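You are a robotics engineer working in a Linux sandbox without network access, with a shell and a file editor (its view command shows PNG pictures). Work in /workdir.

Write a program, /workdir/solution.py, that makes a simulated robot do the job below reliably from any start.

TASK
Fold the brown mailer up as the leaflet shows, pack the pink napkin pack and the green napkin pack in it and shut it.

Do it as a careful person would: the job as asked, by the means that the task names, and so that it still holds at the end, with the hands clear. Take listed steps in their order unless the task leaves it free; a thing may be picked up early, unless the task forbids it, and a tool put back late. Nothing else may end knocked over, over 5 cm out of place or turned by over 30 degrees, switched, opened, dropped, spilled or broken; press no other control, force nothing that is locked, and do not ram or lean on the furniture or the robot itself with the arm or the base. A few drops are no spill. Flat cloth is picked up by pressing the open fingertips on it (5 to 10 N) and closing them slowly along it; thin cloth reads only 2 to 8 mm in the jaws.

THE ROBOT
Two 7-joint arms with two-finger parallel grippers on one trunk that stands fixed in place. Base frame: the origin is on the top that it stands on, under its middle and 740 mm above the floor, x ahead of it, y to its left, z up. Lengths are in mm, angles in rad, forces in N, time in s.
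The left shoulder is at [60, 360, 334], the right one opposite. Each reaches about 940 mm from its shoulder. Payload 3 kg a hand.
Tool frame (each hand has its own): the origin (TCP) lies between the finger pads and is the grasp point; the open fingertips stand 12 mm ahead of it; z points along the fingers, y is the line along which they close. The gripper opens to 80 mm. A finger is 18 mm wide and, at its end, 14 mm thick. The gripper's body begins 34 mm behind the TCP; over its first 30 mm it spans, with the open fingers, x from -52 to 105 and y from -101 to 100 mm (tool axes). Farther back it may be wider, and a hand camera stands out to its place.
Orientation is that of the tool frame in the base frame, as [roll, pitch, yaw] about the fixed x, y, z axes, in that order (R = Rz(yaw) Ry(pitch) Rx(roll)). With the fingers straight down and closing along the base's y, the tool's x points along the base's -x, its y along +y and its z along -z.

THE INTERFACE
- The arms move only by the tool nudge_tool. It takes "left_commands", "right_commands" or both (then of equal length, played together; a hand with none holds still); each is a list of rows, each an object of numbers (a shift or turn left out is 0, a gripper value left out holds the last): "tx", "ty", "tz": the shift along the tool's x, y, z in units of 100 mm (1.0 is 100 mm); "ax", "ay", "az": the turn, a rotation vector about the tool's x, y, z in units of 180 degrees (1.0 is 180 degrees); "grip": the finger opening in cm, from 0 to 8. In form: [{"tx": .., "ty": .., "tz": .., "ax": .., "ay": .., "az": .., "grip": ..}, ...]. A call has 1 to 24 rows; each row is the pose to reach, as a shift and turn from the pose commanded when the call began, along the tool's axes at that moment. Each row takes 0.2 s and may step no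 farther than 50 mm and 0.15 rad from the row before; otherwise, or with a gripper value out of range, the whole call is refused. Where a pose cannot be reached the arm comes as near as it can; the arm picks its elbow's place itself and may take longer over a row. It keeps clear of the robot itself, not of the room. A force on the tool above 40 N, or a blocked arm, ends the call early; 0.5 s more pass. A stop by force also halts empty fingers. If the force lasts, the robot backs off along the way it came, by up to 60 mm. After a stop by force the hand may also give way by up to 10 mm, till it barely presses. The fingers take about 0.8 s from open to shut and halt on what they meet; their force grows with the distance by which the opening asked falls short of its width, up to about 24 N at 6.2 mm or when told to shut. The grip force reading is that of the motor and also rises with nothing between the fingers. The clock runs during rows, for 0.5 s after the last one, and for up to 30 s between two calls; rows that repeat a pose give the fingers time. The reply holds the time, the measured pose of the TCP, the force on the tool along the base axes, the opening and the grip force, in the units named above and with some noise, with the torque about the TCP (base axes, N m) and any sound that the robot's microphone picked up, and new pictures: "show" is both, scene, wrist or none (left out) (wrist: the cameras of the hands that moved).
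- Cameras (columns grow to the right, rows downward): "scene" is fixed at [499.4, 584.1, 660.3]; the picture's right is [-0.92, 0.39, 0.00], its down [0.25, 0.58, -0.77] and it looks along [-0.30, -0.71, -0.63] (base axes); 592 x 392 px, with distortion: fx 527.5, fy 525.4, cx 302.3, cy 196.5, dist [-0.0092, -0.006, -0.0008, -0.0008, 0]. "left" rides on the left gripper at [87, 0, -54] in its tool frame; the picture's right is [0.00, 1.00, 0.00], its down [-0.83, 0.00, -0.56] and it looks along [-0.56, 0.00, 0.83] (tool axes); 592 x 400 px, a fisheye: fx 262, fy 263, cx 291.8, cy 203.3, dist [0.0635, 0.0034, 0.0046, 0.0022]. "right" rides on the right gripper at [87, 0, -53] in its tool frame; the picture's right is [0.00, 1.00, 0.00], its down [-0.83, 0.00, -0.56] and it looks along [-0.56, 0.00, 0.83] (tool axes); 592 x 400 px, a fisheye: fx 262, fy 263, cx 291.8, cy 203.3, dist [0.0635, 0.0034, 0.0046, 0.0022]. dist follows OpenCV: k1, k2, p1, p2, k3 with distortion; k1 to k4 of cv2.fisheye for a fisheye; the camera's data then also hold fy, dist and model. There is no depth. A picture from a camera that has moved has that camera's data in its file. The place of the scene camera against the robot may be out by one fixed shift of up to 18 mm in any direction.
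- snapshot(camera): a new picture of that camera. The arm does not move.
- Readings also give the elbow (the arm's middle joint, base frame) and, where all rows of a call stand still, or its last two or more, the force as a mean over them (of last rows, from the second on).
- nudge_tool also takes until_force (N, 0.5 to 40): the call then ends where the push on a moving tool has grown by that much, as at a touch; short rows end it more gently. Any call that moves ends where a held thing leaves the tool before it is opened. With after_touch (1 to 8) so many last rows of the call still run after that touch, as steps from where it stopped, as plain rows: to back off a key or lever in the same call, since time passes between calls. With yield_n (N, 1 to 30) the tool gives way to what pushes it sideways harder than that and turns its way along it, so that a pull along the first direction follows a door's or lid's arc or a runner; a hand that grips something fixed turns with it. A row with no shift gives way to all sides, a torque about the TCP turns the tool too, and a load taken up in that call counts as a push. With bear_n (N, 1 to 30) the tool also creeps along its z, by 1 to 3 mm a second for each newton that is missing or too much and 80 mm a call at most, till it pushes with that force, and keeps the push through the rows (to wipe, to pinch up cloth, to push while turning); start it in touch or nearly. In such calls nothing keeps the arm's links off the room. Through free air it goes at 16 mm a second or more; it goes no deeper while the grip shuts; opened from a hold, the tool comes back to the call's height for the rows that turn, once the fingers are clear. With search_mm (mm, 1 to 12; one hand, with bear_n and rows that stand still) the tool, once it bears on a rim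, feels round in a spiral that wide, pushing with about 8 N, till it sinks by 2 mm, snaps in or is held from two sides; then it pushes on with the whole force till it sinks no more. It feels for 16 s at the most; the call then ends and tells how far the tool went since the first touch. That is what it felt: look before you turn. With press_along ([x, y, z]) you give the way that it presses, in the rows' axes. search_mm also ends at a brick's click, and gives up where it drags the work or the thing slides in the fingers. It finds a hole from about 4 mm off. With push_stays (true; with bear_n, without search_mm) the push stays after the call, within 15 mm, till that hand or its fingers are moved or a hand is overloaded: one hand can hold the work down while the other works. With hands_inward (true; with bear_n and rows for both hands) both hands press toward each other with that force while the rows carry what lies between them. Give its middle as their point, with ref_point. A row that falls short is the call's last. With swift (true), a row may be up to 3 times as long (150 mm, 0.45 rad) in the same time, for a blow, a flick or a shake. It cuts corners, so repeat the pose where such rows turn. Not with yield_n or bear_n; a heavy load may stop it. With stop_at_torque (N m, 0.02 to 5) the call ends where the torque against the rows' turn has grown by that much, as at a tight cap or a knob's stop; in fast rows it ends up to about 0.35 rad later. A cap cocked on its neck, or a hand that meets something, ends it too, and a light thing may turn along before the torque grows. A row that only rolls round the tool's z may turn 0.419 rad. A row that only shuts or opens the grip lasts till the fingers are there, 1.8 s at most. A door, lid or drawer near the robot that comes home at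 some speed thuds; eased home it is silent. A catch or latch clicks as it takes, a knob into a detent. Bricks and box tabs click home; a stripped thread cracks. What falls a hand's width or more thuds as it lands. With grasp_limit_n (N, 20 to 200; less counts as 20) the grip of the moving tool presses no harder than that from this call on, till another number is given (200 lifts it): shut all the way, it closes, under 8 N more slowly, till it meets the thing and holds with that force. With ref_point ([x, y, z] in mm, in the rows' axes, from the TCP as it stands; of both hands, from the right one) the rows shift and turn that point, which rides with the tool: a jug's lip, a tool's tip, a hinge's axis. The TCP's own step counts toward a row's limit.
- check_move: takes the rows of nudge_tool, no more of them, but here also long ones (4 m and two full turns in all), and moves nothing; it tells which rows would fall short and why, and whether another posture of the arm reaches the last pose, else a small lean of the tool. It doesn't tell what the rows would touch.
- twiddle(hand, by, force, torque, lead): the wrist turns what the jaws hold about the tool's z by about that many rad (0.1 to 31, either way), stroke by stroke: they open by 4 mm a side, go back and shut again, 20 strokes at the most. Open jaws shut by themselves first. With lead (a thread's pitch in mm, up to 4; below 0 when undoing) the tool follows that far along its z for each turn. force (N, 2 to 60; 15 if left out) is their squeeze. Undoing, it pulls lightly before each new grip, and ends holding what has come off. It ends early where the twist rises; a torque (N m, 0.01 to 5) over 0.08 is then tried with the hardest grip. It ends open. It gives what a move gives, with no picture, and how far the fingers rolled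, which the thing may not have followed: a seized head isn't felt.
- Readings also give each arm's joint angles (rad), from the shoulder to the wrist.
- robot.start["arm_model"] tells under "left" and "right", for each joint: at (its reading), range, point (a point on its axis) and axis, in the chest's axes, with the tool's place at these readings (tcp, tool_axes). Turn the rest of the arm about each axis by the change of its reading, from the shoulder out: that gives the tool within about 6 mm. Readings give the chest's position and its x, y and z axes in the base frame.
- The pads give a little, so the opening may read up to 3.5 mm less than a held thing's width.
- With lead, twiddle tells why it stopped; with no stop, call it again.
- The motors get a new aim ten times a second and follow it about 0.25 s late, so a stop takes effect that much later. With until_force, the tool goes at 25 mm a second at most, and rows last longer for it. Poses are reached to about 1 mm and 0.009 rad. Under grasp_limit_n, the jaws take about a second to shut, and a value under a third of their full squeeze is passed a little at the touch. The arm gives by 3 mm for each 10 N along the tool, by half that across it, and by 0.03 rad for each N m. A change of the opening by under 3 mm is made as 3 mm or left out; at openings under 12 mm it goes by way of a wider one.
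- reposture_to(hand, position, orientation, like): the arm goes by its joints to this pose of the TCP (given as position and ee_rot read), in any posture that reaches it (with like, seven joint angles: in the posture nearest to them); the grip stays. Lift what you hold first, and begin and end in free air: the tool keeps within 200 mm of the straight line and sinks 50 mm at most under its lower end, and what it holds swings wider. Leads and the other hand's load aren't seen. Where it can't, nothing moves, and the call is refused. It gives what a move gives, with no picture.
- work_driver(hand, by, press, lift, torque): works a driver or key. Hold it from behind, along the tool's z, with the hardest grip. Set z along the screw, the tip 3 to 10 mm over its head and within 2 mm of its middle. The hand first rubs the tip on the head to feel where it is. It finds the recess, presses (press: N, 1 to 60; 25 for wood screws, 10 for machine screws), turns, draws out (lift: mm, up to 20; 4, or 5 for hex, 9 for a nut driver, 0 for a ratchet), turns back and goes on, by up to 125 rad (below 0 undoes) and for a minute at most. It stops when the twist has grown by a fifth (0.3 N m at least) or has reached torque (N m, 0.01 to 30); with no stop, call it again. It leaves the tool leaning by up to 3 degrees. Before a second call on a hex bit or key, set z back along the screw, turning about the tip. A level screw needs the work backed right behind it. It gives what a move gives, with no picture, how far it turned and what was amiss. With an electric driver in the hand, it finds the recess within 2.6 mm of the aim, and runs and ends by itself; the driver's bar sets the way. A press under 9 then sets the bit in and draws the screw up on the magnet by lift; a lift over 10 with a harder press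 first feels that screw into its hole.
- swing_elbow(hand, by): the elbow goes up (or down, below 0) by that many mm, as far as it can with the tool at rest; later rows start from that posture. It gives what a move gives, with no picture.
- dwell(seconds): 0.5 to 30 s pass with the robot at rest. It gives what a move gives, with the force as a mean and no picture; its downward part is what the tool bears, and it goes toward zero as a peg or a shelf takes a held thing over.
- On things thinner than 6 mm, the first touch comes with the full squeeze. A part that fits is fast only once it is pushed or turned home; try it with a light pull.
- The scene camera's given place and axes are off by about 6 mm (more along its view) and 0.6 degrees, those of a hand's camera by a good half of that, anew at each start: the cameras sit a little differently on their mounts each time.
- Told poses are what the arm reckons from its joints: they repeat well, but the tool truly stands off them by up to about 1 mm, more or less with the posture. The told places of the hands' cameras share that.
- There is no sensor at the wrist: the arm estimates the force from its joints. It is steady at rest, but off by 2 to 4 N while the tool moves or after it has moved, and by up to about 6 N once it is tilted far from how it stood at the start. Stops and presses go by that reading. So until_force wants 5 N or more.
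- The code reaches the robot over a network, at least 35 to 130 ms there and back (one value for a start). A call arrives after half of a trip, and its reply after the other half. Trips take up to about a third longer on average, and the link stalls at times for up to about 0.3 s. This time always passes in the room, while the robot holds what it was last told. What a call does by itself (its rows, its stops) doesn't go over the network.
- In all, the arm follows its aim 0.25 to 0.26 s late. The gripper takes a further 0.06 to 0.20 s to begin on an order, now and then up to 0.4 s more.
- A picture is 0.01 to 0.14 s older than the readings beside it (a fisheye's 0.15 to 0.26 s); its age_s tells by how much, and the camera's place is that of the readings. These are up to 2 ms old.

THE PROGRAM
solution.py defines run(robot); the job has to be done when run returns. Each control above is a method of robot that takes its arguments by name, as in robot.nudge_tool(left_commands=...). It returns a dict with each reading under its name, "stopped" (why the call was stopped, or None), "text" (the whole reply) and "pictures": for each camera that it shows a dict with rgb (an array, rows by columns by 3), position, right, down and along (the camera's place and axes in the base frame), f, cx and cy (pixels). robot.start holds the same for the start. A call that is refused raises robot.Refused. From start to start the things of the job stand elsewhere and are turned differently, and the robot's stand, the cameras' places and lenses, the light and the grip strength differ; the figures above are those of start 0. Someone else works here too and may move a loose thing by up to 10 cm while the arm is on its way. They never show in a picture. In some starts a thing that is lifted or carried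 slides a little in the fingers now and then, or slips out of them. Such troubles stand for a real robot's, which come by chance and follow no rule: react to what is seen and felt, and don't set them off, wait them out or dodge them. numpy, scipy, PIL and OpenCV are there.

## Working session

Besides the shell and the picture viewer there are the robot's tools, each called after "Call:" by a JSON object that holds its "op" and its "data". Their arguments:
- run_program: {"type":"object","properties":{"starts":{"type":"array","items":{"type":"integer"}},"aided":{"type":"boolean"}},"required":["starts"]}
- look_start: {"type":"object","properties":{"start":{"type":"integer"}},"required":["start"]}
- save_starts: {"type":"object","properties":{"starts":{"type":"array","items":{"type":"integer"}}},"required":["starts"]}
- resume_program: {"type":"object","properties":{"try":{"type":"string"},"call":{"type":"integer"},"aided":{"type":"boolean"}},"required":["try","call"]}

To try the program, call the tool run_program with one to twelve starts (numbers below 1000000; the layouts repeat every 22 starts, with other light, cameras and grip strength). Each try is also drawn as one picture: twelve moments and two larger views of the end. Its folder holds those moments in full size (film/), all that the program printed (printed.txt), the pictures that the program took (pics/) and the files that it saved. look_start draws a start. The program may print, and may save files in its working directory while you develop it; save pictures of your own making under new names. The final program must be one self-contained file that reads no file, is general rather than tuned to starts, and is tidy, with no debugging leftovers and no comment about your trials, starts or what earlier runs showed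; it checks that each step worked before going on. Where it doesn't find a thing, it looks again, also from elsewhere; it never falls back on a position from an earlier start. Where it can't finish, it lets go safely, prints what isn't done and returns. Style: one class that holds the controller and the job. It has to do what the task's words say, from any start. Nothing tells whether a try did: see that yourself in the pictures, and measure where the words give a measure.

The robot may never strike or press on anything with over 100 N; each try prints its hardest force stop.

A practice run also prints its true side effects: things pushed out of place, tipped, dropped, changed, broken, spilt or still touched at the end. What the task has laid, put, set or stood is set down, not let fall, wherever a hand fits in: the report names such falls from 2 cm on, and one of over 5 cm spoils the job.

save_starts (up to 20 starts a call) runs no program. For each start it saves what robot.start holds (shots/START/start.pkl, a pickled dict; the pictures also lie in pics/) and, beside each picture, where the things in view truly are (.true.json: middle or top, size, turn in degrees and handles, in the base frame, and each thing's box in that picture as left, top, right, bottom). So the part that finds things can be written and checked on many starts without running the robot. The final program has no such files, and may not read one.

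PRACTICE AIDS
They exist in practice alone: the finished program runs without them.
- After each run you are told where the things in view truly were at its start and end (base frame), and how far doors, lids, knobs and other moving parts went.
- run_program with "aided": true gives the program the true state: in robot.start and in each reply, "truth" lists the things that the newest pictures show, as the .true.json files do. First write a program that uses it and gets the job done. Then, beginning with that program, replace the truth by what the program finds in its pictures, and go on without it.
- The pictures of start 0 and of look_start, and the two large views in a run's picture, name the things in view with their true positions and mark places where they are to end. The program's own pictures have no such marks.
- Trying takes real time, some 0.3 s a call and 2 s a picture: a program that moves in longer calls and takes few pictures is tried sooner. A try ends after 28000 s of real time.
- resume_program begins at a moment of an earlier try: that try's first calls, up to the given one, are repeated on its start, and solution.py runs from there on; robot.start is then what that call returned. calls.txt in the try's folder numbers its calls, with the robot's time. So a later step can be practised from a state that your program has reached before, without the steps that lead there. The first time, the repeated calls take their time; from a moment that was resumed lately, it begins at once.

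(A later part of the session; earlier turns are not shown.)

```bash
cd /workdir; ls; ls dev runs; cat dev/lib0.py
```

```text
dev
pics
runs
shots
solution.py
start0
v
dev:
cam.py
e1.py
e10.py
e2.py
e3.py
e4.py
e5.py
e6.py
e7.py
e8.py
e9.py
kin.py
lib0.py
log.pkl
mock.py
mont.py
t1.py

runs:
003_start19
004_start20
005_start18
006_start18
007_start18
009_start18
010_start18
011_start18
012_start18
013_start18
014_start18
015_start18
016_start18
017_start18
018_start18
import numpy as np, cv2, pickle, time
from scipy.spatial.transform import Rotation as Rot
np.set_printoptions(precision=1, suppress=True, linewidth=200)
def unit(v):
    v=np.asarray(v,float); return v/np.linalg.norm(v)
def frame(z,x):
    z=unit(z); x=np.asarray(x,float); x=unit(x-z*(x@z)); return np.column_stack([x,np.cross(z,x),z])
def rotv(v): return Rot.from_rotvec(v).as_matrix()
def Rz(d): return rotv([0,0,np.radians(d)])
LOG=[]
class Bot:
    def __init__(s,robot):
        s.r=robot; s.last=robot.start; s.cmd={}
        for h in ('left','right'): s.cmd[h]=s.meas(h)
        s.truth={}; s.note(robot.start)
        if (type(robot).__name__=='Mock'): s.cmd=dict(robot.cmd)
        if robot.start['time_s']>0 and not (type(robot).__name__=='Mock'):
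            import glob
            for f in sorted(glob.glob('/workdir/runs/*/log.pkl'))[::-1]:
                old=pickle.load(open(f,'rb')); k=[i for i,r in enumerate(old) if r.get('time_s')==robot.start['time_s'] and r['left_position']==robot.start['left_position'] and 'cmd' in r]
                if k:
                    LOG.extend(old[:k[0]+1]); s.cmd=dict(old[k[0]]['cmd']); print('cmd from',f)
                    for r in LOG: s.note(r)
                    break
    def note(s,rep):
        for t in rep.get('truth',[]) or []: s.truth[t['name']]=t
    def meas(s,h):
        return np.array(s.last[h+'_position'],float),Rot.from_euler('xyz',s.last[h+'_ee_rot']).as_matrix()
    def take(s,rep):
        s.last={**s.last,**rep}; s.note(rep); LOG.append({k:v for k,v in rep.items() if k!='pictures'}); s.save(); return rep
    def save(s):
        LOG[-1]['cmd']=dict(s.cmd)
        if not (type(s.r).__name__=='Mock'): pickle.dump(LOG,open('log.pkl','wb'))
    def rows(s,h,poses):
        p0,R0=s.cmd[h]; out=[]
        for q in poses:
            t=R0.T@(q[0]-p0)/100; a=Rot.from_matrix(R0.T@q[1]).as_rotvec()/np.pi
            row=dict(tx=t[0],ty=t[1],tz=t[2],ax=a[0],ay=a[1],az=a[2])
            if len(q)>2 and q[2] is not None: row['grip']=q[2]/10
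            out.append({k:float(v) for k,v in row.items()})
        return out
    def play(s,paths,**kw):
        n=max(len(p) for p in paths.values())
        paths={h:list(p)+[p[-1]]*(n-len(p)) for h,p in paths.items()}
        show=kw.pop('show',None)
        for i in range(0,n,24):
            a={h+'_commands':s.rows(h,p[i:i+24]) for h,p in paths.items()}
            if show and i+24>=n: a['show']=show
            rep=s.take(s.r.nudge_tool(**a,**kw))
            if rep['stopped']:
                print('STOP',rep['stopped'])
                for h in paths: s.cmd[h]=s.meas(h)
                s.save(); return rep
            for h,p in paths.items(): s.cmd[h]=p[i:i+24][-1][:2]
            s.save()
        return rep
    def line(s,a,b,step=40,turn=.13,grip=None):
        w=Rot.from_matrix(a[1].T@b[1]).as_rotvec()
        n=int(max(1,np.ceil(np.linalg.norm(b[0]-a[0])/step),np.ceil(np.linalg.norm(w)/turn)))
        return [(a[0]+(b[0]-a[0])*k/n,a[1]@rotv(w*k/n),grip) for k in range(1,n+1)]
    def go(s,h,p,R=None,step=40,grip=None,**kw):
        R=s.cmd[h][1] if R is None else R
        return s.play({h:s.line(s.cmd[h],(np.array(p,float),R),step,grip=grip)},**kw)
    def state(s,h,tag=''):
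        L=s.last; p,R=s.meas(h)
        print(tag,h,'t',L['time_s'],'p',p,'err',p-s.cmd[h][0],'rerr %.1f'%np.degrees(np.linalg.norm(Rot.from_matrix(R.T@s.cmd[h][1]).as_rotvec())),'F',np.array(L[h+'_contact_force']),'w',L[h+'_gripper_width'],'q',L[h+'_joint angles'])
    def setM(s):
        m=s.truth['brown mailer']; s.Mo=np.array([m['centre'][0],m['centre'][1],0.]); s.MR=Rz(m['yaw'])
    def P(s,tip,z=(0,0,-1),x=(0,1,0),g=None):
        R=s.MR@frame(z,x); return (s.Mo+s.MR@np.array(tip,float)-12*R[:,2],R,g)
    def to(s,h,pose,step=40,turn=.13,**kw):
        return s.play({h:s.line(s.cmd[h],pose,step,turn,grip=pose[2] if len(pose)>2 else None)},**kw)
    def path(s,h,poses,step=10,turn=.1,**kw):
        out=[];a=s.cmd[h]
        for q in poses: out+=s.line(a,q,step,turn,grip=q[2]); a=q
        return s.play({h:out},**kw)
    def tip(s,h):
        p,R=s.meas(h); return s.MR.T@(p+12*R[:,2]-s.Mo)
    def rep(s,tag,h=None):
        m=s.truth['brown mailer']; T=[t for t in s.last.get('truth',[]) if 'now' in t]
        ab=lambda n:''.join(w[0] for w in n.split()[2:])+('d' if n.endswith(' lid') else '')
        print(tag,'t%.0f'%s.last['time_s'],'M',s.MR.T@(np.array(m['centre'])-s.Mo),m['yaw'],m['tilt'],' '.join('%s=%.0f'%(ab(t['name']),t['now']) for t in sorted(T,key=lambda t:t['name']) if abs(t['now'])>.4),
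              *([ '|',h[0],s.tip(h),'F',s.MR.T@s.last[h+'_contact_force']] if h else []))
        for l in s.last['text'].split('\n'):
            if 'sound' in l or 'heard' in l: print('   ',l)
    def on(s,pt,n,z,x,g=None):
        "closed fingertip resting on the plane (pt, outward normal n)"
        R=frame(z,x); n=unit(n); return s.P(np.array(pt,float)+n*(8.75*abs(R[:,0]@n)+14*abs(R[:,1]@n)),z,x,g)
    def look(s,c='scene'): return s.take(s.r.snapshot(camera=c))
    def wait(s,t=.5): return s.take(s.r.dwell(seconds=t))
    def hold(s,h,xy,x=(0,1,0),z=(0,0,-1),g=80,depth=-3,over=9):
        s.to(h,s.P([*xy,over],z,x,g),step=25); s.to(h,s.P([*xy,depth],z,x,g),step=1); s.rep('hold',h)
    def up(s,h,dz=100):
        p,R=s.cmd[h]; s.path(h,[(p+[0,0,12],R,None),(p+[0,0,dz],R,None)],step=20)
```

```bash
cd /workdir; cat dev/e10.py; cat dev/kin.py; cat dev/cam.py; cat dev/mont.py
```

```text
def run(robot):
    b=Bot(robot); b.look(); b.setM(); P=b.P
    L,R='left','right'; RX=(0,-1,0); X=-70
    def arc(t,r=47,lean=45):
        t=np.radians(t); l=np.radians(lean); n=np.array([0,-np.sin(t),-np.cos(t)])
        return b.on(np.array([X,-59-r*np.cos(t),1.5+r*np.sin(t)])+1.5*n,n,(0,np.sin(l),-np.cos(l)),RX)
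    b.up(L,30); b.cmd[L]=b.meas(L); b.hold(L,(65,25))
    for t in (70,78,86,94,102,115,130):
        b.to(R,arc(t),step=3); b.wait(); b.rep('k %d'%t,R)
    b.path(R,[arc(t) for t in (110,90,60)]); b.up(R,120); b.up(L,120)
    b.to(L,P([170,-60,130],x=RX,g=0),turn=.14) if 0 else None
    b.to(L,P([175,-90,130],z=(-.3,0,-1),x=(1,0,0),g=0))
    b.to(R,P([-45,52,130],x=(-1,0,0),z=(.25,0,-1),g=40)); b.hold(R,(-45,52),x=(-1,0,0),z=(.25,0,-1),g=40,depth=-1,over=12)
    # ear
    def ear(t,r=42):
        t=np.radians(t); n=np.array([np.sin(t),-np.cos(t),0])
        return b.on(np.array([94.8+r*np.cos(t),-64+r*np.sin(t),28])+1.5*n,n,(-.3,0,-1),(1,0,0))
    b.to(L,ear(-20),step=20); b.path(L,[ear(t) for t in range(0,121,15)],step=6); b.wait(4); b.rep('ear',L)
    b.path(L,[ear(t) for t in range(105,44,-15)]); b.up(L,60); b.look(); b.rep('ear rel',L)
    # side flap
    FX=(0,-1,0)
    def side(t,bite,dz=0,lean=0,r=121.3):
        t=np.radians(t); l=np.radians(lean); z=np.array([-np.sin(l),0,-np.cos(l)]); n=np.array([-np.cos(l),0,np.sin(l)])
        return P(np.array([98.2+(r-bite)*np.cos(t),0,1.5+(r-bite)*np.sin(t)+dz])-14*n,z,FX)
    b.to(L,P([240,0,90],x=FX)); b.to(L,side(0,-6,6),step=20); b.to(L,side(0,-4),step=1); b.to(L,side(0,4),step=.6,until_force=5); b.rep('touch',L); e=b.tip(L)[0]-14-98.2; side.__defaults__=(0,0,e); b.to(L,side(0,1.6),step=.7); b.rep('bite',L)
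    b.path(L,[side(t,1.8+t/8,lean=t*1.5) for t in (5,10,15)],step=4,show='wrist'); b.rep('lift',L)
    b.path(L,[side(t,1.8+t/5,lean=min(45,t*1.5)) for t in (20,25,30)],step=4); b.rep('lift',L)
    b.path(L,[side(t,1.8+t/3,lean=45) for t in (40,50,60)],step=6,show='scene'); b.rep('lift',L)
    b.path(L,[side(t,1.8+t/3,lean=45) for t in (70,80)],step=6,show='scene'); b.rep('lift',L)
import numpy as np
from scipy.spatial.transform import Rotation as Rot
from scipy.spatial import ConvexHull
LO=np.array([-2.862,-1.728,-2.862,0.105,-2.862,-0.576,-3.648]); HI=np.array([2.862,1.728,2.862,3.037,2.862,3.124,2.077])
DH=[(0,0,334),(0,-90,0),(0,90,316),(82.5,90,0),(-82.5,-90,384),(0,90,0),(88,90,0)]
MIR=np.diag([1.,-1,1,1])
def _T(a,al,d):
    c,s=np.cos(np.radians(al)),np.sin(np.radians(al))
    return np.array([[1,0,0,a],[0,c,-s,-s*d],[0,s,c,c*d],[0,0,0,1.]])
TS=[_T(*x) for x in DH]
def rz(t):
    c,s=np.cos(t),np.sin(t); return np.array([[c,-s,0,0],[s,c,0,0],[0,0,1,0],[0,0,0,1.]])
TOOL=rz(np.pi*.75); TOOL[2,3]=207.2
SG=np.array([1,1,1,-1,1,-1,1.]); OFF=np.array([0,0,0,0,0,np.pi,np.pi/4])
def fk(h,q):
    """frames of link0..7 and tool"""
    t=SG*q+OFF; T=np.eye(4); T[:3,3]=[60,-360,0]; F=[T]
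    for i in range(7): T=T@TS[i]@rz(t[i]); F.append(T)
    F.append(T@TOOL)
    if h=='left': F=[MIR@f@MIR for f in F]
    return F
def jac(h,F):
    F=np.array(F); sg=SG*(-1 if h=='left' else 1)
    ax=F[1:8,:3,2]*sg[:,None]
    return np.vstack([np.cross(ax,F[8,:3,3]-F[1:8,:3,3]).T/1000,ax.T])
def logR(R):
    w=np.array([R[2,1]-R[1,2],R[0,2]-R[2,0],R[1,0]-R[0,1]])/2; s=np.linalg.norm(w)
    if s<1e-9: return w
    return w/s*np.arctan2(s,(np.trace(R)-1)/2)
def ik(h,q,p,R,n=30):
    q=np.array(q,float)
    for it in range(n):
        F=fk(h,q); e=np.r_[(p-F[8][:3,3])/1000,logR(R@F[8][:3,:3].T)]
        if np.abs(e).max()<1e-5: break
        J=jac(h,F); free=np.ones(7)
        for k in range(3):
            Jf=J*free; dq=Jf.T@np.linalg.solve(Jf@Jf.T+1e-5*np.eye(6),e)
            bad=((q+dq>HI)&(q>=HI-1e-6))|((q+dq<LO)&(q<=LO+1e-6))
            if not bad.any(): break
            free[bad]=0
        q=np.clip(q+dq*min(1,.3/np.abs(dq).max()),LO,HI)
    return q,np.linalg.norm(e[:3])*1000,np.linalg.norm(e[3:])
def cyl(c,ax,r,a,b,n=12,ch=0):
    ax=np.array(ax,float); ax/=np.linalg.norm(ax); u=np.cross(ax,[.3,.5,.8]); u/=np.linalg.norm(u); v=np.cross(ax,u)
    t=np.arange(n)*2*np.pi/n; ring=np.cos(t)[:,None]*u+np.sin(t)[:,None]*v
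    L=[(a,r),(b,r)] if not ch else [(a,r-ch),(a+ch,r),(b-ch,r),(b,r-ch)]
    return np.vstack([np.array(c)+ax*z+ring*rr for z,rr in L])
def box(x,y,z): return np.array([[a,b,c] for a in x for b in y for c in z],float)
X,Y,Z=np.eye(3)
LINK={0:[np.vstack([box((-154,-60),(-90,90),(0,15)),cyl([0,0,0],Z,75,0,15),cyl([0,0,0],Z,57,100,140),box((-130,-100),(-55,55),(0,75))])],
 1:[np.vstack([cyl([0,0,0],Z,55,-192,-150),cyl([0,0,0],Y,55,-129,0,ch=15)])],
 2:[np.vstack([cyl([0,0,0],Y,55,-194,-150),cyl([0,0,0],Z,55,0,129,ch=15)])],
 3:[np.vstack([cyl([0,0,0],Z,55,-121,-90),cyl([82.5,0,0],Y,55,0,111,ch=15)])],
 4:[np.vstack([cyl([-82.5,0,0],Y,55,95,124),cyl([0,0,0],Z,55,0,111,ch=15)])],
 5:[np.vstack([cyl([0,0,0],Z,55,-265,-210),box((-25,25),(50,95),(-130,-120))]),np.vstack([box((-25,25),(50,95),(-130,-120)),box((-30,30),(80,128),(-55,-45))]),np.vstack([cyl([0,0,0],Y,50,44,130,ch=15),box((-30,30),(80,128),(-55,-45))])],
 6:[np.vstack([cyl([0,0,0],Z,48,-44,56,ch=8),cyl([88,0,0],Y,44,-51,82,ch=8)])],
 7:[np.vstack([cyl([0,0,0],Z,44,52,107),cyl([0,0,84],[1,1,0],20,0,95,ch=5)])]}
# hand in the tool frame
def handpts():
    P=[]
    for z,x,y in [(-34,12,92),(-38,24,99),(-46,30,102),(-70,31.6,103),(-95,30,101),(-104,24,97)]:
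        P+=list(box((-x,x),(-y+8,y-8),(z,)))+list(box((-x+7,x-7),(-y,y),(z,)))
    return np.array(P)
def rbox(c,R,s): return np.array(c)+box((-s[0],s[0]),(-s[1],s[1]),(-s[2],s[2]))@R.T
RC=Rot.from_rotvec([0,-np.radians(34.1),0]).as_matrix()
HAND=[handpts(),box((-53,-30),(-18,18),(-89,-50)),rbox([94.5,0,-70],RC,(13,13,14)),np.vstack([box((31,33),(-5,5),(-102,-90)),box((82,86),(-5,5),(-82,-71))])]
FINGER=np.vstack([box((-10.5,10.5),(8,26.4),(-42,-28)),box((-8.7,8.7),(0,14),(-6,12))])
if __name__=='__main__':
    import pickle,cv2
    from cam import *
    ims=[]
    for s in (2,15,4,10):
        d=pickle.load(open(f'../shots/{s}/start.pkl','rb')); c=d['pictures']['scene']; im=cv2.resize(c['rgb'],None,fx=1.5,fy=1.5)
        for h in ('left','right'):
            F=fk(h,np.array(d[h+'_joint angles'])); print(F[8][:3,3]-d[h+'_position'],logR(F[8][:3,:3].T@Rot.from_euler('xyz',d[h+'_ee_rot']).as_matrix()))
            G=[(F[i],p*([1,-1,1] if h=='left' else 1)) for i in LINK for p in LINK[i]]+[(F[8],p) for p in HAND]+[(F[8],(FINGER+[0,40,0])*[1,k,1]) for k in (1,-1)]
            for T,p in G:
                uv=project(c,p@T[:3,:3].T+T[:3,3])*1.5+.25
                cv2.polylines(im,[cv2.convexHull(uv.astype(np.int32))],True,(255,0,0),1)
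        ims.append(cv2.resize(im,(888,600)))
    cv2.imwrite('../v/a.png',np.vstack([np.hstack(ims[:2]),np.hstack(ims[2:])])[:,:,::-1])
import numpy as np, cv2, json
def load(f):
    c=json.load(open(f.replace('.png','.json'))); c['rgb']=cv2.imread(f)[:,:,::-1].copy(); return c
def project(c,P):
    P=np.asarray(P,float); d=P-np.array(c['position'])
    x=d@np.array(c['right']); y=d@np.array(c['down']); z=d@np.array(c['along']); k=c['dist']
    if c['model']=='fisheye':
        r=np.hypot(x,y)+1e-9; t=np.arctan2(r,z); t2=t*t
        s=t*(1+t2*(k[0]+t2*(k[1]+t2*(k[2]+t2*k[3]))))/r
        u,v=x*s,y*s
    else:
        z=np.maximum(z,1); x=x/z;y=y/z;r2=x*x+y*y; g=1+r2*(k[0]+r2*(k[1]+r2*k[4]))
        u=x*g+2*k[2]*x*y+k[3]*(r2+2*x*x); v=y*g+k[2]*(r2+2*y*y)+2*k[3]*x*y
    return np.stack([c['cx']+c['f']*u,c['cy']+c['fy']*v],-1)
def rect(c,o,ex,ey,xr,yr,s):
    xs=np.arange(xr[0],xr[1],1/s); ys=np.arange(yr[1],yr[0],-1/s)
    X,Y=np.meshgrid(xs,ys); P=np.array(o)+X[...,None]*np.array(ex)+Y[...,None]*np.array(ey)
    uv=project(c,P).astype(np.float32)
    return cv2.remap(c['rgb'],uv[...,0],uv[...,1],cv2.INTER_CUBIC)
def grid(im,xr,yr,s,st=20):
    im=im.copy(); o=im.copy()
    for x in range(int(np.ceil(xr[0]/st))*st,xr[1],st):
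        u=int((x-xr[0])*s); cv2.line(o,(u,0),(u,im.shape[0]),(255,255,0),1); cv2.putText(im,str(x),(u+1,12),0,.35,(255,255,255),1);cv2.putText(o,str(x),(u+1,12),0,.35,(255,255,255),1)
    for y in range(int(np.ceil(yr[0]/st))*st,yr[1],st):
        v=int((yr[1]-y)*s); cv2.line(o,(0,v),(im.shape[1],v),(255,255,0),1); cv2.putText(im,str(y),(0,v-1),0,.35,(255,255,255),1);cv2.putText(o,str(y),(0,v-1),0,.35,(255,255,255),1)
    return cv2.addWeighted(im,.8,o,.2,0)
import cv2, numpy as np, glob, sys
run=sorted(glob.glob('/workdir/runs/*'))[-1] if len(sys.argv)<2 or sys.argv[1]=='-' else glob.glob('/workdir/runs/'+sys.argv[1]+'*')[0]
pat=sys.argv[2] if len(sys.argv)>2 else '*'
fs=sorted(glob.glob(run+'/pics/*'+pat+'*.png'))
fs=[f for f in fs if '/000_' not in f]
if len(sys.argv)>3: fs=eval('fs['+sys.argv[3]+']')
ims=[]
for f in fs:
    im=cv2.resize(cv2.imread(f),(592,400)); cv2.putText(im,f.split('/')[-1][:-4],(5,20),0,.6,(0,255,255),2); ims.append(im)
n=3 if len(ims)>4 else 2
while len(ims)%n: ims.append(ims[0]*0)
cv2.imwrite('/workdir/v/a.png',np.vstack([np.hstack(ims[i:i+n]) for i in range(0,len(ims),n)])); print(run,len(fs))
```

```bash
cd /workdir; cat dev/mock.py
```

```text
"""Own stand-in for the robot: floating compliant hands + card physics, kinematic arms for clearances."""
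import numpy as np, mujoco, pickle, json, cv2, copy
from scipy.spatial.transform import Rotation as Rot
from scipy.spatial import ConvexHull
import kin
from kin import fk, ik, logR, box, cyl
def mir(P): return [(-x,y) for x,y in P]
def sym(P): return P+mir(P)[::-1]
def rect(x0,x1,y0,y1): return [(x0,y0),(x1,y0),(x1,y1),(x0,y1)]
EAR=[(94.8,61.5),(145,61.5),(148,64.5),(148,98),(124,112),(94.8,114)]
WING=[(86,121),(98,125),(113,136),(126,152),(134.5,168),(134.5,206),(86,224)]
def panels():
    P={'base':(None,None,None,rect(-98.2,98.2,-59,59)),
     'front wall':('base',(0,-59),(-1,0),rect(-94.8,94.8,-117.5,-59)),
     'back wall':('base',(0,59),(1,0),rect(-94.8,94.8,59,117.7)),
     'lid':('back wall',(0,117.7),(1,0),rect(-86,86,117.7,232.3)),
     'tuck flap':('lid',(0,232.3),(1,0),sym([(80.5,232.3),(80.5,264),(75,278),(61,284)]))}
    for s,n in ((1,'right'),(-1,'left')):
        f=lambda Q:[(s*x,y) for x,y in Q]
        P[n+' front ear']=('front wall',(s*94.8,-88),(0,-s),f([(x,-y) for x,y in EAR]))
        P[n+' back ear']=('back wall',(s*94.8,88),(0,-s),f(EAR))
        P[n+' outer wall']=('base',(s*98.2,0),(0,-s),f(rect(98.2,157.3,-59.3,59.3)))
        P[n+' wall top']=(n+' outer wall',(s*157.3,0),(0,-s),f(rect(157.3,164.2,-55,55)))
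        P[n+' inner wall']=(n+' wall top',(s*164.2,0),(0,-s),f([(164.2,-55),(219.5,-52.5),(219.5,52.5),(164.2,55)]))
        P[n+' lid wing']=('lid',(s*86,175),(0,-s),f(WING))
    return P
PAN=panels()
PAR=dict(k=0.0072,yld=13.,fr=0.0,dens=0.5,mu_t=.4,mu_c=.4,mu_f=1.0,soft=1,tau=2.)   # k: Nm/rad per mm of crease
def fm(a): return ' '.join('%.6g'%x for x in np.ravel(a))
def build(par):
    meshes=[]
    def mesh(P):
        meshes.append('<mesh name="m%d" vertex="%s"/>'%(len(meshes),fm(np.array(P)/1000))); return 'm%d'%(len(meshes)-1)
    def body(n,org):
        pa,pv,ax,poly=PAN[n]; o=np.array([*(pv or (0,0)),1.5]); poly=np.array(poly,float)
        s='<body name="%s" pos="%s">'%(n,fm((o-org)/1000))
        if pa:
            L=np.ptp(poly@np.array(ax,float))
            s+='<joint name="%s" axis="%g %g 0" stiffness="%g" damping="%g" armature="3e-5" frictionloss="%g" solimpfriction="0.99 0.999 0.001" solreffriction="0.004 1"/>'%(n,*ax,par['k']*L,par['k']*L*.02,par['fr']*L)
        else: s+='<freejoint name="base"/>'
        V=np.array([[x,y,z] for x,y in poly for z in (0,3)])-o
        if len(poly)==4 and len(set(poly[:,0]))==2 and len(set(poly[:,1]))==2:
            g='type="box" pos="%s" size="%s"'%(fm(V.mean(0)/1000),fm(np.ptp(V,axis=0)/2000))
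        else: g='type="mesh" mesh="%s"'%mesh(V)
        s+='<geom name="%s" %s density="%g" friction="%g" contype="1" conaffinity="7"/>'%(n,g,par['dens']/.003,par['mu_c'])
        return s+''.join(body(c,o) for c in PAN if PAN[c][0]==n)+'</body>'
    W=body('base',np.zeros(3)); A='';E=''
    for n in ('pink','green'):
        W+='<body name="%s"><freejoint name="%s"/><geom name="%s" type="box" size=".0525 .026 .008" mass=".03" friction=".5" contype="1" conaffinity="7"/></body>'%(n,n,n)
    for h in ('left','right'):
        W+='<body name="%s_aim" mocap="true"><site name="%s_aim"/></body>'%(h,h)
        W+='<body name="%s_hand" gravcomp="1"><freejoint name="%s"/><inertial pos="0 0 0" mass="3" diaginertia=".03 .03 .03"/><site name="%s"/>'%(h,h,h)
        for i,P in enumerate(kin.HAND): W+='<geom name="%s_%s" type="mesh" mesh="%s" contype="2" conaffinity="4" friction=".5"/>'%(h,['palm','block','cam','stalk'][i],mesh(P))
        for k in (1,-1):
            W+='<body name="%s_f%d" gravcomp="1"><inertial pos="0 0 0" mass=".1" diaginertia="1e-5 1e-5 1e-5"/><joint name="%s_f%d" type="slide" axis="0 %d 0" range="0 .04" damping="150" solreflimit=".004 1" solimplimit=".99 .999 .001"/>'%(h,k,h,k,k)
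            W+='<geom name="%s_f%d" type="mesh" mesh="%s" contype="2" conaffinity="4" friction="%g" priority="1"/></body>'%(h,k,mesh(kin.FINGER*[1,k,1]),par['mu_f'])
            A+='<position name="%s_f%d" joint="%s_f%d" kp="7800" forcerange="-24 24"/>'%(h,k,h,k)
        W+='</body>'; E+='<joint joint1="%s_f1" joint2="%s_f-1" solref=".004 1" solimp=".99 .999 .001"/>'%(h,h)
        for i,(k,b) in enumerate([(6700,280),(6700,280),(3300,200),(33,2),(33,2),(33,2)]):
            A+='<position site="%s" refsite="%s_aim" gear="%s" kp="%g" kv="%g"/>'%(h,h,fm(np.eye(6)[i]),k,b)
        for i in kin.LINK:
            W+='<body name="%s_l%d" mocap="true">'%(h,i)+''.join('<geom name="%s_l%d_%d" type="mesh" mesh="%s" contype="0" conaffinity="0"/>'%(h,i,j,mesh(P*([1,-1,1] if h=='left' else 1))) for j,P in enumerate(kin.LINK[i]))+'</body>'
    for i,P in enumerate([cyl([0,0,0],[0,0,1],46,3,75),box((-100,55),(-30,30),(80,105)),cyl([0,0,0],[0,0,1],20,75,900)]):
        W+='<geom name="post%d" type="mesh" mesh="%s" contype="0" conaffinity="0"/>'%(i,mesh(P))
    W+='<body name="table" mocap="true"><geom name="table" type="box" size=".38 .7 .015" friction="%g" contype="4" conaffinity="3"/></body>'%par['mu_t']
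    return '''<mujoco><compiler angle="radian"/><option timestep=".002" integrator="implicitfast" cone="elliptic" impratio="10"><flag multiccd="enable"/></option>
    <default><geom solref=".01 1" solimp=".98 .999 .0005"/></default><asset>%s</asset><worldbody>%s</worldbody><equality>%s</equality><actuator>%s</actuator></mujoco>'''%(''.join(meshes),W,E,A)
def quat(R): return Rot.from_matrix(R).as_quat(scalar_first=True)
EDGE=dict(zip(range(22),[415,392,405,298,448,390,392,408,298,335,340,398,298,392,350,402,298,438,455,650,650,358]))
class Refused(Exception): pass
class Mock:
    Refused=Refused
    def __init__(s,start,par=None,pose=None,edge=None,warn=12):
        s.par={**PAR,**(par or {})}; s.m=m=mujoco.MjModel.from_xml_string(build(s.par)); s.d=d=mujoco.MjData(m); s.warn=warn
        a=m.joint('base').dofadr[0]; m.dof_armature[a:a+6]=[.3,.3,.3,.002,.002,.002]; m.dof_damping[a:a+6]=[2,2,2,.01,.01,.01]; mujoco.mj_setConst(m,d)
        st=pickle.load(open(f'/workdir/shots/{start}/start.pkl','rb'))
        T={t['name']:t for k in (start%22,start%22+22) for t in json.load(open(f'/workdir/shots/{k}/pics/000_scene.true.json'))['things']}
        for n,k in (('base','brown mailer'),('pink','pink napkin pack'),('green','green napkin pack')):
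            c,y=list(T[k]['centre']),T[k]['yaw']
            if n=='base':
                c[2]=1.5
                if pose is not None: c[:2],y=pose[:2],pose[2]
            d.joint(n).qpos=[*np.array(c)/1000,*quat(Rot.from_euler('z',y,degrees=True).as_matrix())]
        d.mocap_pos[m.body('table').mocapid[0]]=[((edge or EDGE[start%22])-380)/1000,0,-.015]
        s.q={};s.cmd={};s.grip={}
        for h in ('left','right'):
            s.q[h]=np.array(st[h+'_joint angles']); F=fk(h,s.q[h])[8]; s.cmd[h]=(F[:3,3],F[:3,:3]); s.grip[h]=80
            d.joint(h).qpos=[*F[:3,3]/1000,*quat(F[:3,:3])]; s.aim(h,*s.cmd[h])
            for k in (1,-1): d.joint(f'{h}_f{k}').qpos=.04; d.actuator(f'{h}_f{k}').ctrl=.04
            s.links(h)
        s.names=[n for n in PAN if n!='base']; s.adr=np.array([m.joint(n).qposadr[0] for n in s.names]); s.vadr=np.array([m.joint(n).dofadr[0] for n in s.names])
        s.rest=np.zeros(len(s.names))
        gid=lambda p:[i for i in range(m.ngeom) if m.geom(i).name.startswith(p)]
        arm={h:[i for i in gid(h+'_') ] for h in ('left','right')}; nm=lambda i:m.geom(i).name
        s.pairs=[(a,b) for a in arm['left'] for b in arm['right'] if not('_l0' in nm(a) and '_l0' in nm(b))]
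        card=[m.geom(n).id for n in PAN]
        for h in arm:
            for a in arm[h]:
                n=nm(a)[len(h):]
                if n[:3] in('_l0','_l1','_l2'): continue
                s.pairs+=[(a,b) for b in gid('post')]
                if n[:2]!='_f': s.pairs.append((a,m.geom('table').id))
                if n[:3] not in ('_l3','_l4'): s.pairs+=[(a,b) for b in gid(h+'_l0')+gid(h+'_l1')+gid(h+'_l2')]
                if n[:2]=='_l': s.pairs+=[(a,b) for b in card]
        s.pairs=np.array(s.pairs)
        s.locked=set(); s.frames=[]; s.log={}; s.touch={}; s.low={}; s.ncall=0; s.faces={}
        mujoco.mj_forward(m,d); s.start={**s.reply(None),'pictures':st['pictures'],'arm_model':st['arm_model']}
    def load(s,run,t):
        import glob
        st={};T={}
        for r in pickle.load(open(glob.glob(f'/workdir/runs/{run}*')[0]+'/log.pkl','rb')):
            if r.get('time_s',0)<=t+.01: st.update(r); T.update({x['name']:x for x in r.get('truth',[])})
        d=s.d
        for n,k in (('base','brown mailer'),('pink','pink napkin pack'),('green','green napkin pack')):
            if k in T: d.joint(n).qpos=[*np.array(T[k]['centre'][:2])/1000,.0015 if n=='base' else T[k]['centre'][2]/1000,*quat(Rot.from_euler('z',T[k]['yaw'],degrees=True).as_matrix())]
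        for i,n in enumerate(s.names): d.qpos[s.adr[i]]=s.rest[i]=np.radians(T.get('brown mailer '+n,{}).get('now',0))
        for h in s.q:
            s.q[h]=np.array(st[h+'_joint angles']); p=np.array(st[h+'_position']); R=Rot.from_euler('xyz',st[h+'_ee_rot']).as_matrix(); s.cmd[h]=(p,R); s.grip[h]=g=st[h+'_gripper_width']
            d.joint(h).qpos=[*p/1000,*quat(R)]; s.aim(h,p,R); s.links(h)
            for k in (1,-1): d.joint(f'{h}_f{k}').qpos=g/2000; d.actuator(f'{h}_f{k}').ctrl=g/2000
        for h,c in st.get('cmd',{}).items(): s.cmd[h]=c; s.aim(h,*c)
        s.plastic(); mujoco.mj_forward(s.m,d); s.start={**s.start,**s.reply(None)}
    def aim(s,h,p,R):
        i=s.m.body(h+'_aim').mocapid[0]; s.d.mocap_pos[i]=p/1000; mujoco.mju_mat2Quat(s.d.mocap_quat[i],np.ascontiguousarray(R).ravel())
    def links(s,h):
        for i,F in enumerate(fk(h,s.q[h])[:8]):
            k=s.m.body(f'{h}_l{i}').mocapid[0]; s.d.mocap_pos[k]=F[:3,3]/1000; mujoco.mju_mat2Quat(s.d.mocap_quat[k],np.ascontiguousarray(F[:3,:3]).ravel())
    def force(s,h):
        b=s.d.body(h+'_hand'); i=s.m.body(h+'_aim').mocapid[0]; R=b.xmat.reshape(3,3); v=s.d.joint(h).qvel[:3]
        return R@(np.array([6700,6700,3300])*(R.T@(b.xpos-s.d.mocap_pos[i]))+np.array([280,280,200])*(R.T@v))
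    def plastic(s):
        q=s.d.qpos[s.adr]; y=np.radians(s.par['yld']); w=np.maximum(y,.405*np.abs(q))
        s.rest+=(np.clip(s.rest,q-w,q+w)-s.rest)*.01/s.par['tau']
        e=s.rest-q
        if s.par['soft']: e=e*y/np.maximum(y,np.abs(s.rest)*.68)
        s.m.qpos_spring[s.adr]=q+np.clip(e,-y,y)
    def clear(s):
        m,d=s.m,s.d; a,b=s.pairs.T
        near=np.linalg.norm(d.geom_xpos[a]-d.geom_xpos[b],axis=1)-m.geom_rbound[a]-m.geom_rbound[b]<s.warn/1000
        for i,j in s.pairs[near]:
            x=mujoco.mj_geomDistance(m,d,i,j,s.warn/1000+.001,None)*1000
            if x<s.warn and x!=0:
                k=m.geom(i).name+'|'+m.geom(j).name
                if k.endswith('table') and x>s.warn/3: continue
                s.log[k]=min(s.log.get(k,99),round(x))
        f=np.zeros(6)
        for i,c in enumerate(d.contact[:d.ncon]):
            n=[m.geom(c.geom1).name,m.geom(c.geom2).name]
            if any('_' in x for x in n):
                mujoco.mj_contactForce(m,d,i,f); k='|'.join(sorted(x.replace('_f-1','_f').replace('_f1','_f') for x in n)); s.touch[k]=max(s.touch.get(k,0),round(f[0],1))
    def advance(s,A,B,T=.2,until=None,f0=None):
        n=max(1,int(round(T/.01))); W={h:logR(A[h][1].T@B[h][1]) for h in B}
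        for k in range(1,n+1):
            for h in B: s.aim(h,A[h][0]+(B[h][0]-A[h][0])*k/n,A[h][1]@cv2.Rodrigues(W[h]*k/n)[0])
            mujoco.mj_step(s.m,s.d,5); s.plastic()
            for h in B:
                F=s.force(h)
                if np.linalg.norm(F)>40 or (until and np.linalg.norm(F-f0[h])>until): return 'stopped (%s hand): force %.0f N'%(h,np.linalg.norm(F))
    def solve(s,h,p,R):
        s.q[h],e,r=ik(h,s.q[h],p,R); s.links(h)
        if e>1 or r>.01: s.log[h+' short']=max(s.log.get(h+' short',0),round(e+r*200))
        mg=np.minimum(s.q[h]-kin.LO,kin.HI-s.q[h]); j=mg.argmin()
        if mg[j]<.02: s.log[f'{h} q{j+1}']=round(s.q[h][j],2)
    def nudge_tool(s,left_commands=None,right_commands=None,show=None,until_force=None,**kw):
        C={h:c for h,c in (('left',left_commands),('right',right_commands)) if c}; base=dict(s.cmd); stop=None; f0={h:s.force(h) for h in C}
        n=len(next(iter(C.values()))); assert n<=24
        for i in range(n):
            B={};T=.2
            for h,c in C.items():
                r=c[i]; p,R=base[h]; B[h]=(p+R@np.array([r.get(k,0) for k in ('tx','ty','tz')])*100,R@cv2.Rodrigues(np.array([r.get(k,0) for k in ('ax','ay','az')],float)*np.pi)[0])
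                dd=np.linalg.norm(B[h][0]-s.cmd[h][0]); w=logR(s.cmd[h][1].T@B[h][1])
                if dd>50.01 or (np.linalg.norm(w)>.1501 and (np.linalg.norm(w[:2])>1e-3 or abs(w[2])>.419)): raise Refused('row too long')
                if until_force: T=max(T,dd/25)
                if 'grip' in r:
                    if abs(r['grip']*10-s.grip[h])>1 and dd<.01 and np.linalg.norm(w)<1e-4: T=.9
                    s.grip[h]=r['grip']*10
                    for k in (1,-1): s.d.actuator(f'{h}_f{k}').ctrl=s.grip[h]/2000-(.003 if s.grip[h]==0 else 0)
                s.solve(h,*B[h])
            stop=s.advance(s.cmd,B,T,until_force,f0); s.clear()
            if stop:
                for h in C: b=s.d.body(h+'_hand'); s.cmd[h]=(b.xpos*1000,b.xmat.reshape(3,3).copy()); s.aim(h,*s.cmd[h])
                break
            s.cmd.update(B)
        s.idle(.5); return s.reply(stop,show)
    def idle(s,T):
        for k in range(int(T/.01)): mujoco.mj_step(s.m,s.d,5); s.plastic()
    def dwell(s,seconds): s.idle(min(seconds,8)); return s.reply(None)
    def snapshot(s,camera): return s.reply(None)
    def reposture_to(s,hand,position,orientation,like=None):
        h=hand; p=np.array(position,float); R=Rot.from_euler('xyz',orientation).as_matrix(); q0=s.q[h]; q1,e,r=ik(h,q0 if like is None else like,p,R,200)
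        if e>1: raise Refused('no posture')
        n=int(np.abs(q1-q0).max()/.12)+1
        for k in range(1,n+1):
            s.q[h]=q0+(q1-q0)*k/n; F=fk(h,s.q[h])[8]; B={h:(F[:3,3],F[:3,:3])}; s.links(h); s.advance(s.cmd,B); s.clear(); s.cmd.update(B)
        s.idle(.5); return s.reply(None)
    def reply(s,stop,show=None):
        d=s.d; r=dict(stopped=stop,text='',time_s=round(d.time,1),pictures={}); s.ncall+=1
        for h in s.q:
            b=d.body(h+'_hand'); r[h+'_position']=list(b.xpos*1000); r[h+'_ee_rot']=list(Rot.from_matrix(b.xmat.reshape(3,3)).as_euler('xyz'))
            r[h+'_contact_force']=list(np.round(s.force(h),1)); r[h+'_gripper_width']=round(d.joint(h+'_f1').qpos[0]*2000,1); r[h+'_joint angles']=[round(float(x),3) for x in s.q[h]]
            r[h+'_grip_force']=round(-d.actuator(h+'_f1').force[0],1); r[h+'_elbow']=list(fk(h,s.q[h])[4][:3,3])
        T=[]
        for n,k in (('base','brown mailer'),('pink','pink napkin pack'),('green','green napkin pack')):
            R=d.body(n).xmat.reshape(3,3); T.append(dict(name=k,centre=list(np.round(d.body(n).xpos*1000,1)),yaw=round(np.degrees(np.arctan2(R[1,0],R[0,0])),1),tilt=round(np.degrees(np.arccos(min(1,R[2,2]))))))
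        r['truth']=T+[dict(name='brown mailer '+n,now=round(np.degrees(d.qpos[a]),1)) for n,a in zip(s.names,s.adr)]
        if s.log: print('      !!',{k:float(v) for k,v in s.log.items()}); s.log={}
        if show: s.frames.append(s.render())
        return r
    def touched(s):
        t={k:float(v) for k,v in s.touch.items() if v>0}; s.touch={}; return t
    def render(s,views=((200,35),(-90,89.9)),size=440,span=620,arms=True):
        m,d=s.m,s.d; c=d.body('base').xpos*1000+[0,0,60]; R=d.body('base').xmat.reshape(3,3); yaw=np.arctan2(R[1,0],R[0,0]); out=[]
        for az,el in views:
            a,e=np.radians(az)+yaw,np.radians(el); w=np.array([np.cos(a)*np.cos(e),np.sin(a)*np.cos(e),np.sin(e)]); u=np.array([-np.sin(a),np.cos(a),0]); v=np.cross(u,w); B=np.array([u,v,w])
            im=np.full((size,size,3),235,np.uint8); zb=np.full((size,size),-1e9); wire=[]; Y,X=np.mgrid[:size,:size]
                n=m.geom(g).name
                if g not in s.faces:
                    V=box(*[(-x,x) for x in m.geom_size[g]]) if m.geom_type[g]==6 else m.mesh_vert[m.mesh_vertadr[m.geom_dataid[g]]:][:m.mesh_vertnum[m.geom_dataid[g]]].astype(float)
                    H=ConvexHull(V); s.faces[g]=(V*1000,H.simplices,H.equations[:,:3])
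                V,S,N=s.faces[g]; G=d.geom_xmat[g].reshape(3,3); P=(V@G.T+d.geom_xpos[g]*1000-c)@B.T*size/span+[size/2,size/2,0]; N=N@G.T@B.T
                if '_l' in n or n.startswith('post'):
                    if arms: wire.append((cv2.convexHull(P[:,:2].astype(np.int32)),(200,0,0) if 'left_' in n else (0,0,200) if 'right_' in n else (0,0,0)))
                    continue
                col=np.array((190,150,120) if n=='table' else (255,200,200) if 'left_' in n else (200,200,255) if 'right_' in n else (180,120,255) if n=='pink' else (80,200,80) if n=='green' else (60,120,200) if 'ear' in n or 'wing' in n else (120,200,230) if 'inner' in n or 'tuck' in n else (90,160,210))
                for t,nn in zip(S,N):
                    if nn[2]<1e-3: continue
                    T=P[t]; x0,y0=np.clip(T[:,:2].min(0).astype(int),0,size); x1,y1=np.clip(T[:,:2].max(0).astype(int)+2,0,size)
                    if x1<=x0 or y1<=y0: continue
                    k=np.zeros((y1-y0,x1-x0),np.uint8); cv2.fillConvexPoly(k,np.round((T[:,:2]-[x0,y0])*16).astype(np.int32),1,shift=4)
                    z=np.clip(T[0,2]-(nn[0]*(X[y0:y1,x0:x1]-T[0,0])+nn[1]*(Y[y0:y1,x0:x1]-T[0,1]))/nn[2],T[:,2].min(),T[:,2].max()); k=(k>0)&(z>zb[y0:y1,x0:x1])
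                    zb[y0:y1,x0:x1][k]=z[k]; im[y0:y1,x0:x1][k]=col*(.55+.45*abs(nn@[.4,-.5,.77]))
            for hh,col in wire: cv2.polylines(im,[hh],True,col,1)
            cv2.putText(im,'%d t%.0f'%(s.ncall,d.time),(4,14),0,.5,(0,0,0),1); out.append(im)
        return np.hstack(out)
    def film(s,f='/workdir/v/s.png',n=2):
        F=list(s.frames)
        if not F: return
        while len(F)%n: F.append(F[0]*0)
        cv2.imwrite(f,np.vstack([np.hstack(F[i:i+n]) for i in range(0,len(F),n)]))
if __name__=='__main__':
    import sys,time
    t=time.time(); r=Mock(int(sys.argv[1])); ns={}
    if len(sys.argv)>2: r.load(sys.argv[2],float(sys.argv[3]))
    exec(open('/workdir/solution.py').read(),ns); ns['run'](r); r.film(); print('real',time.time()-t)
```

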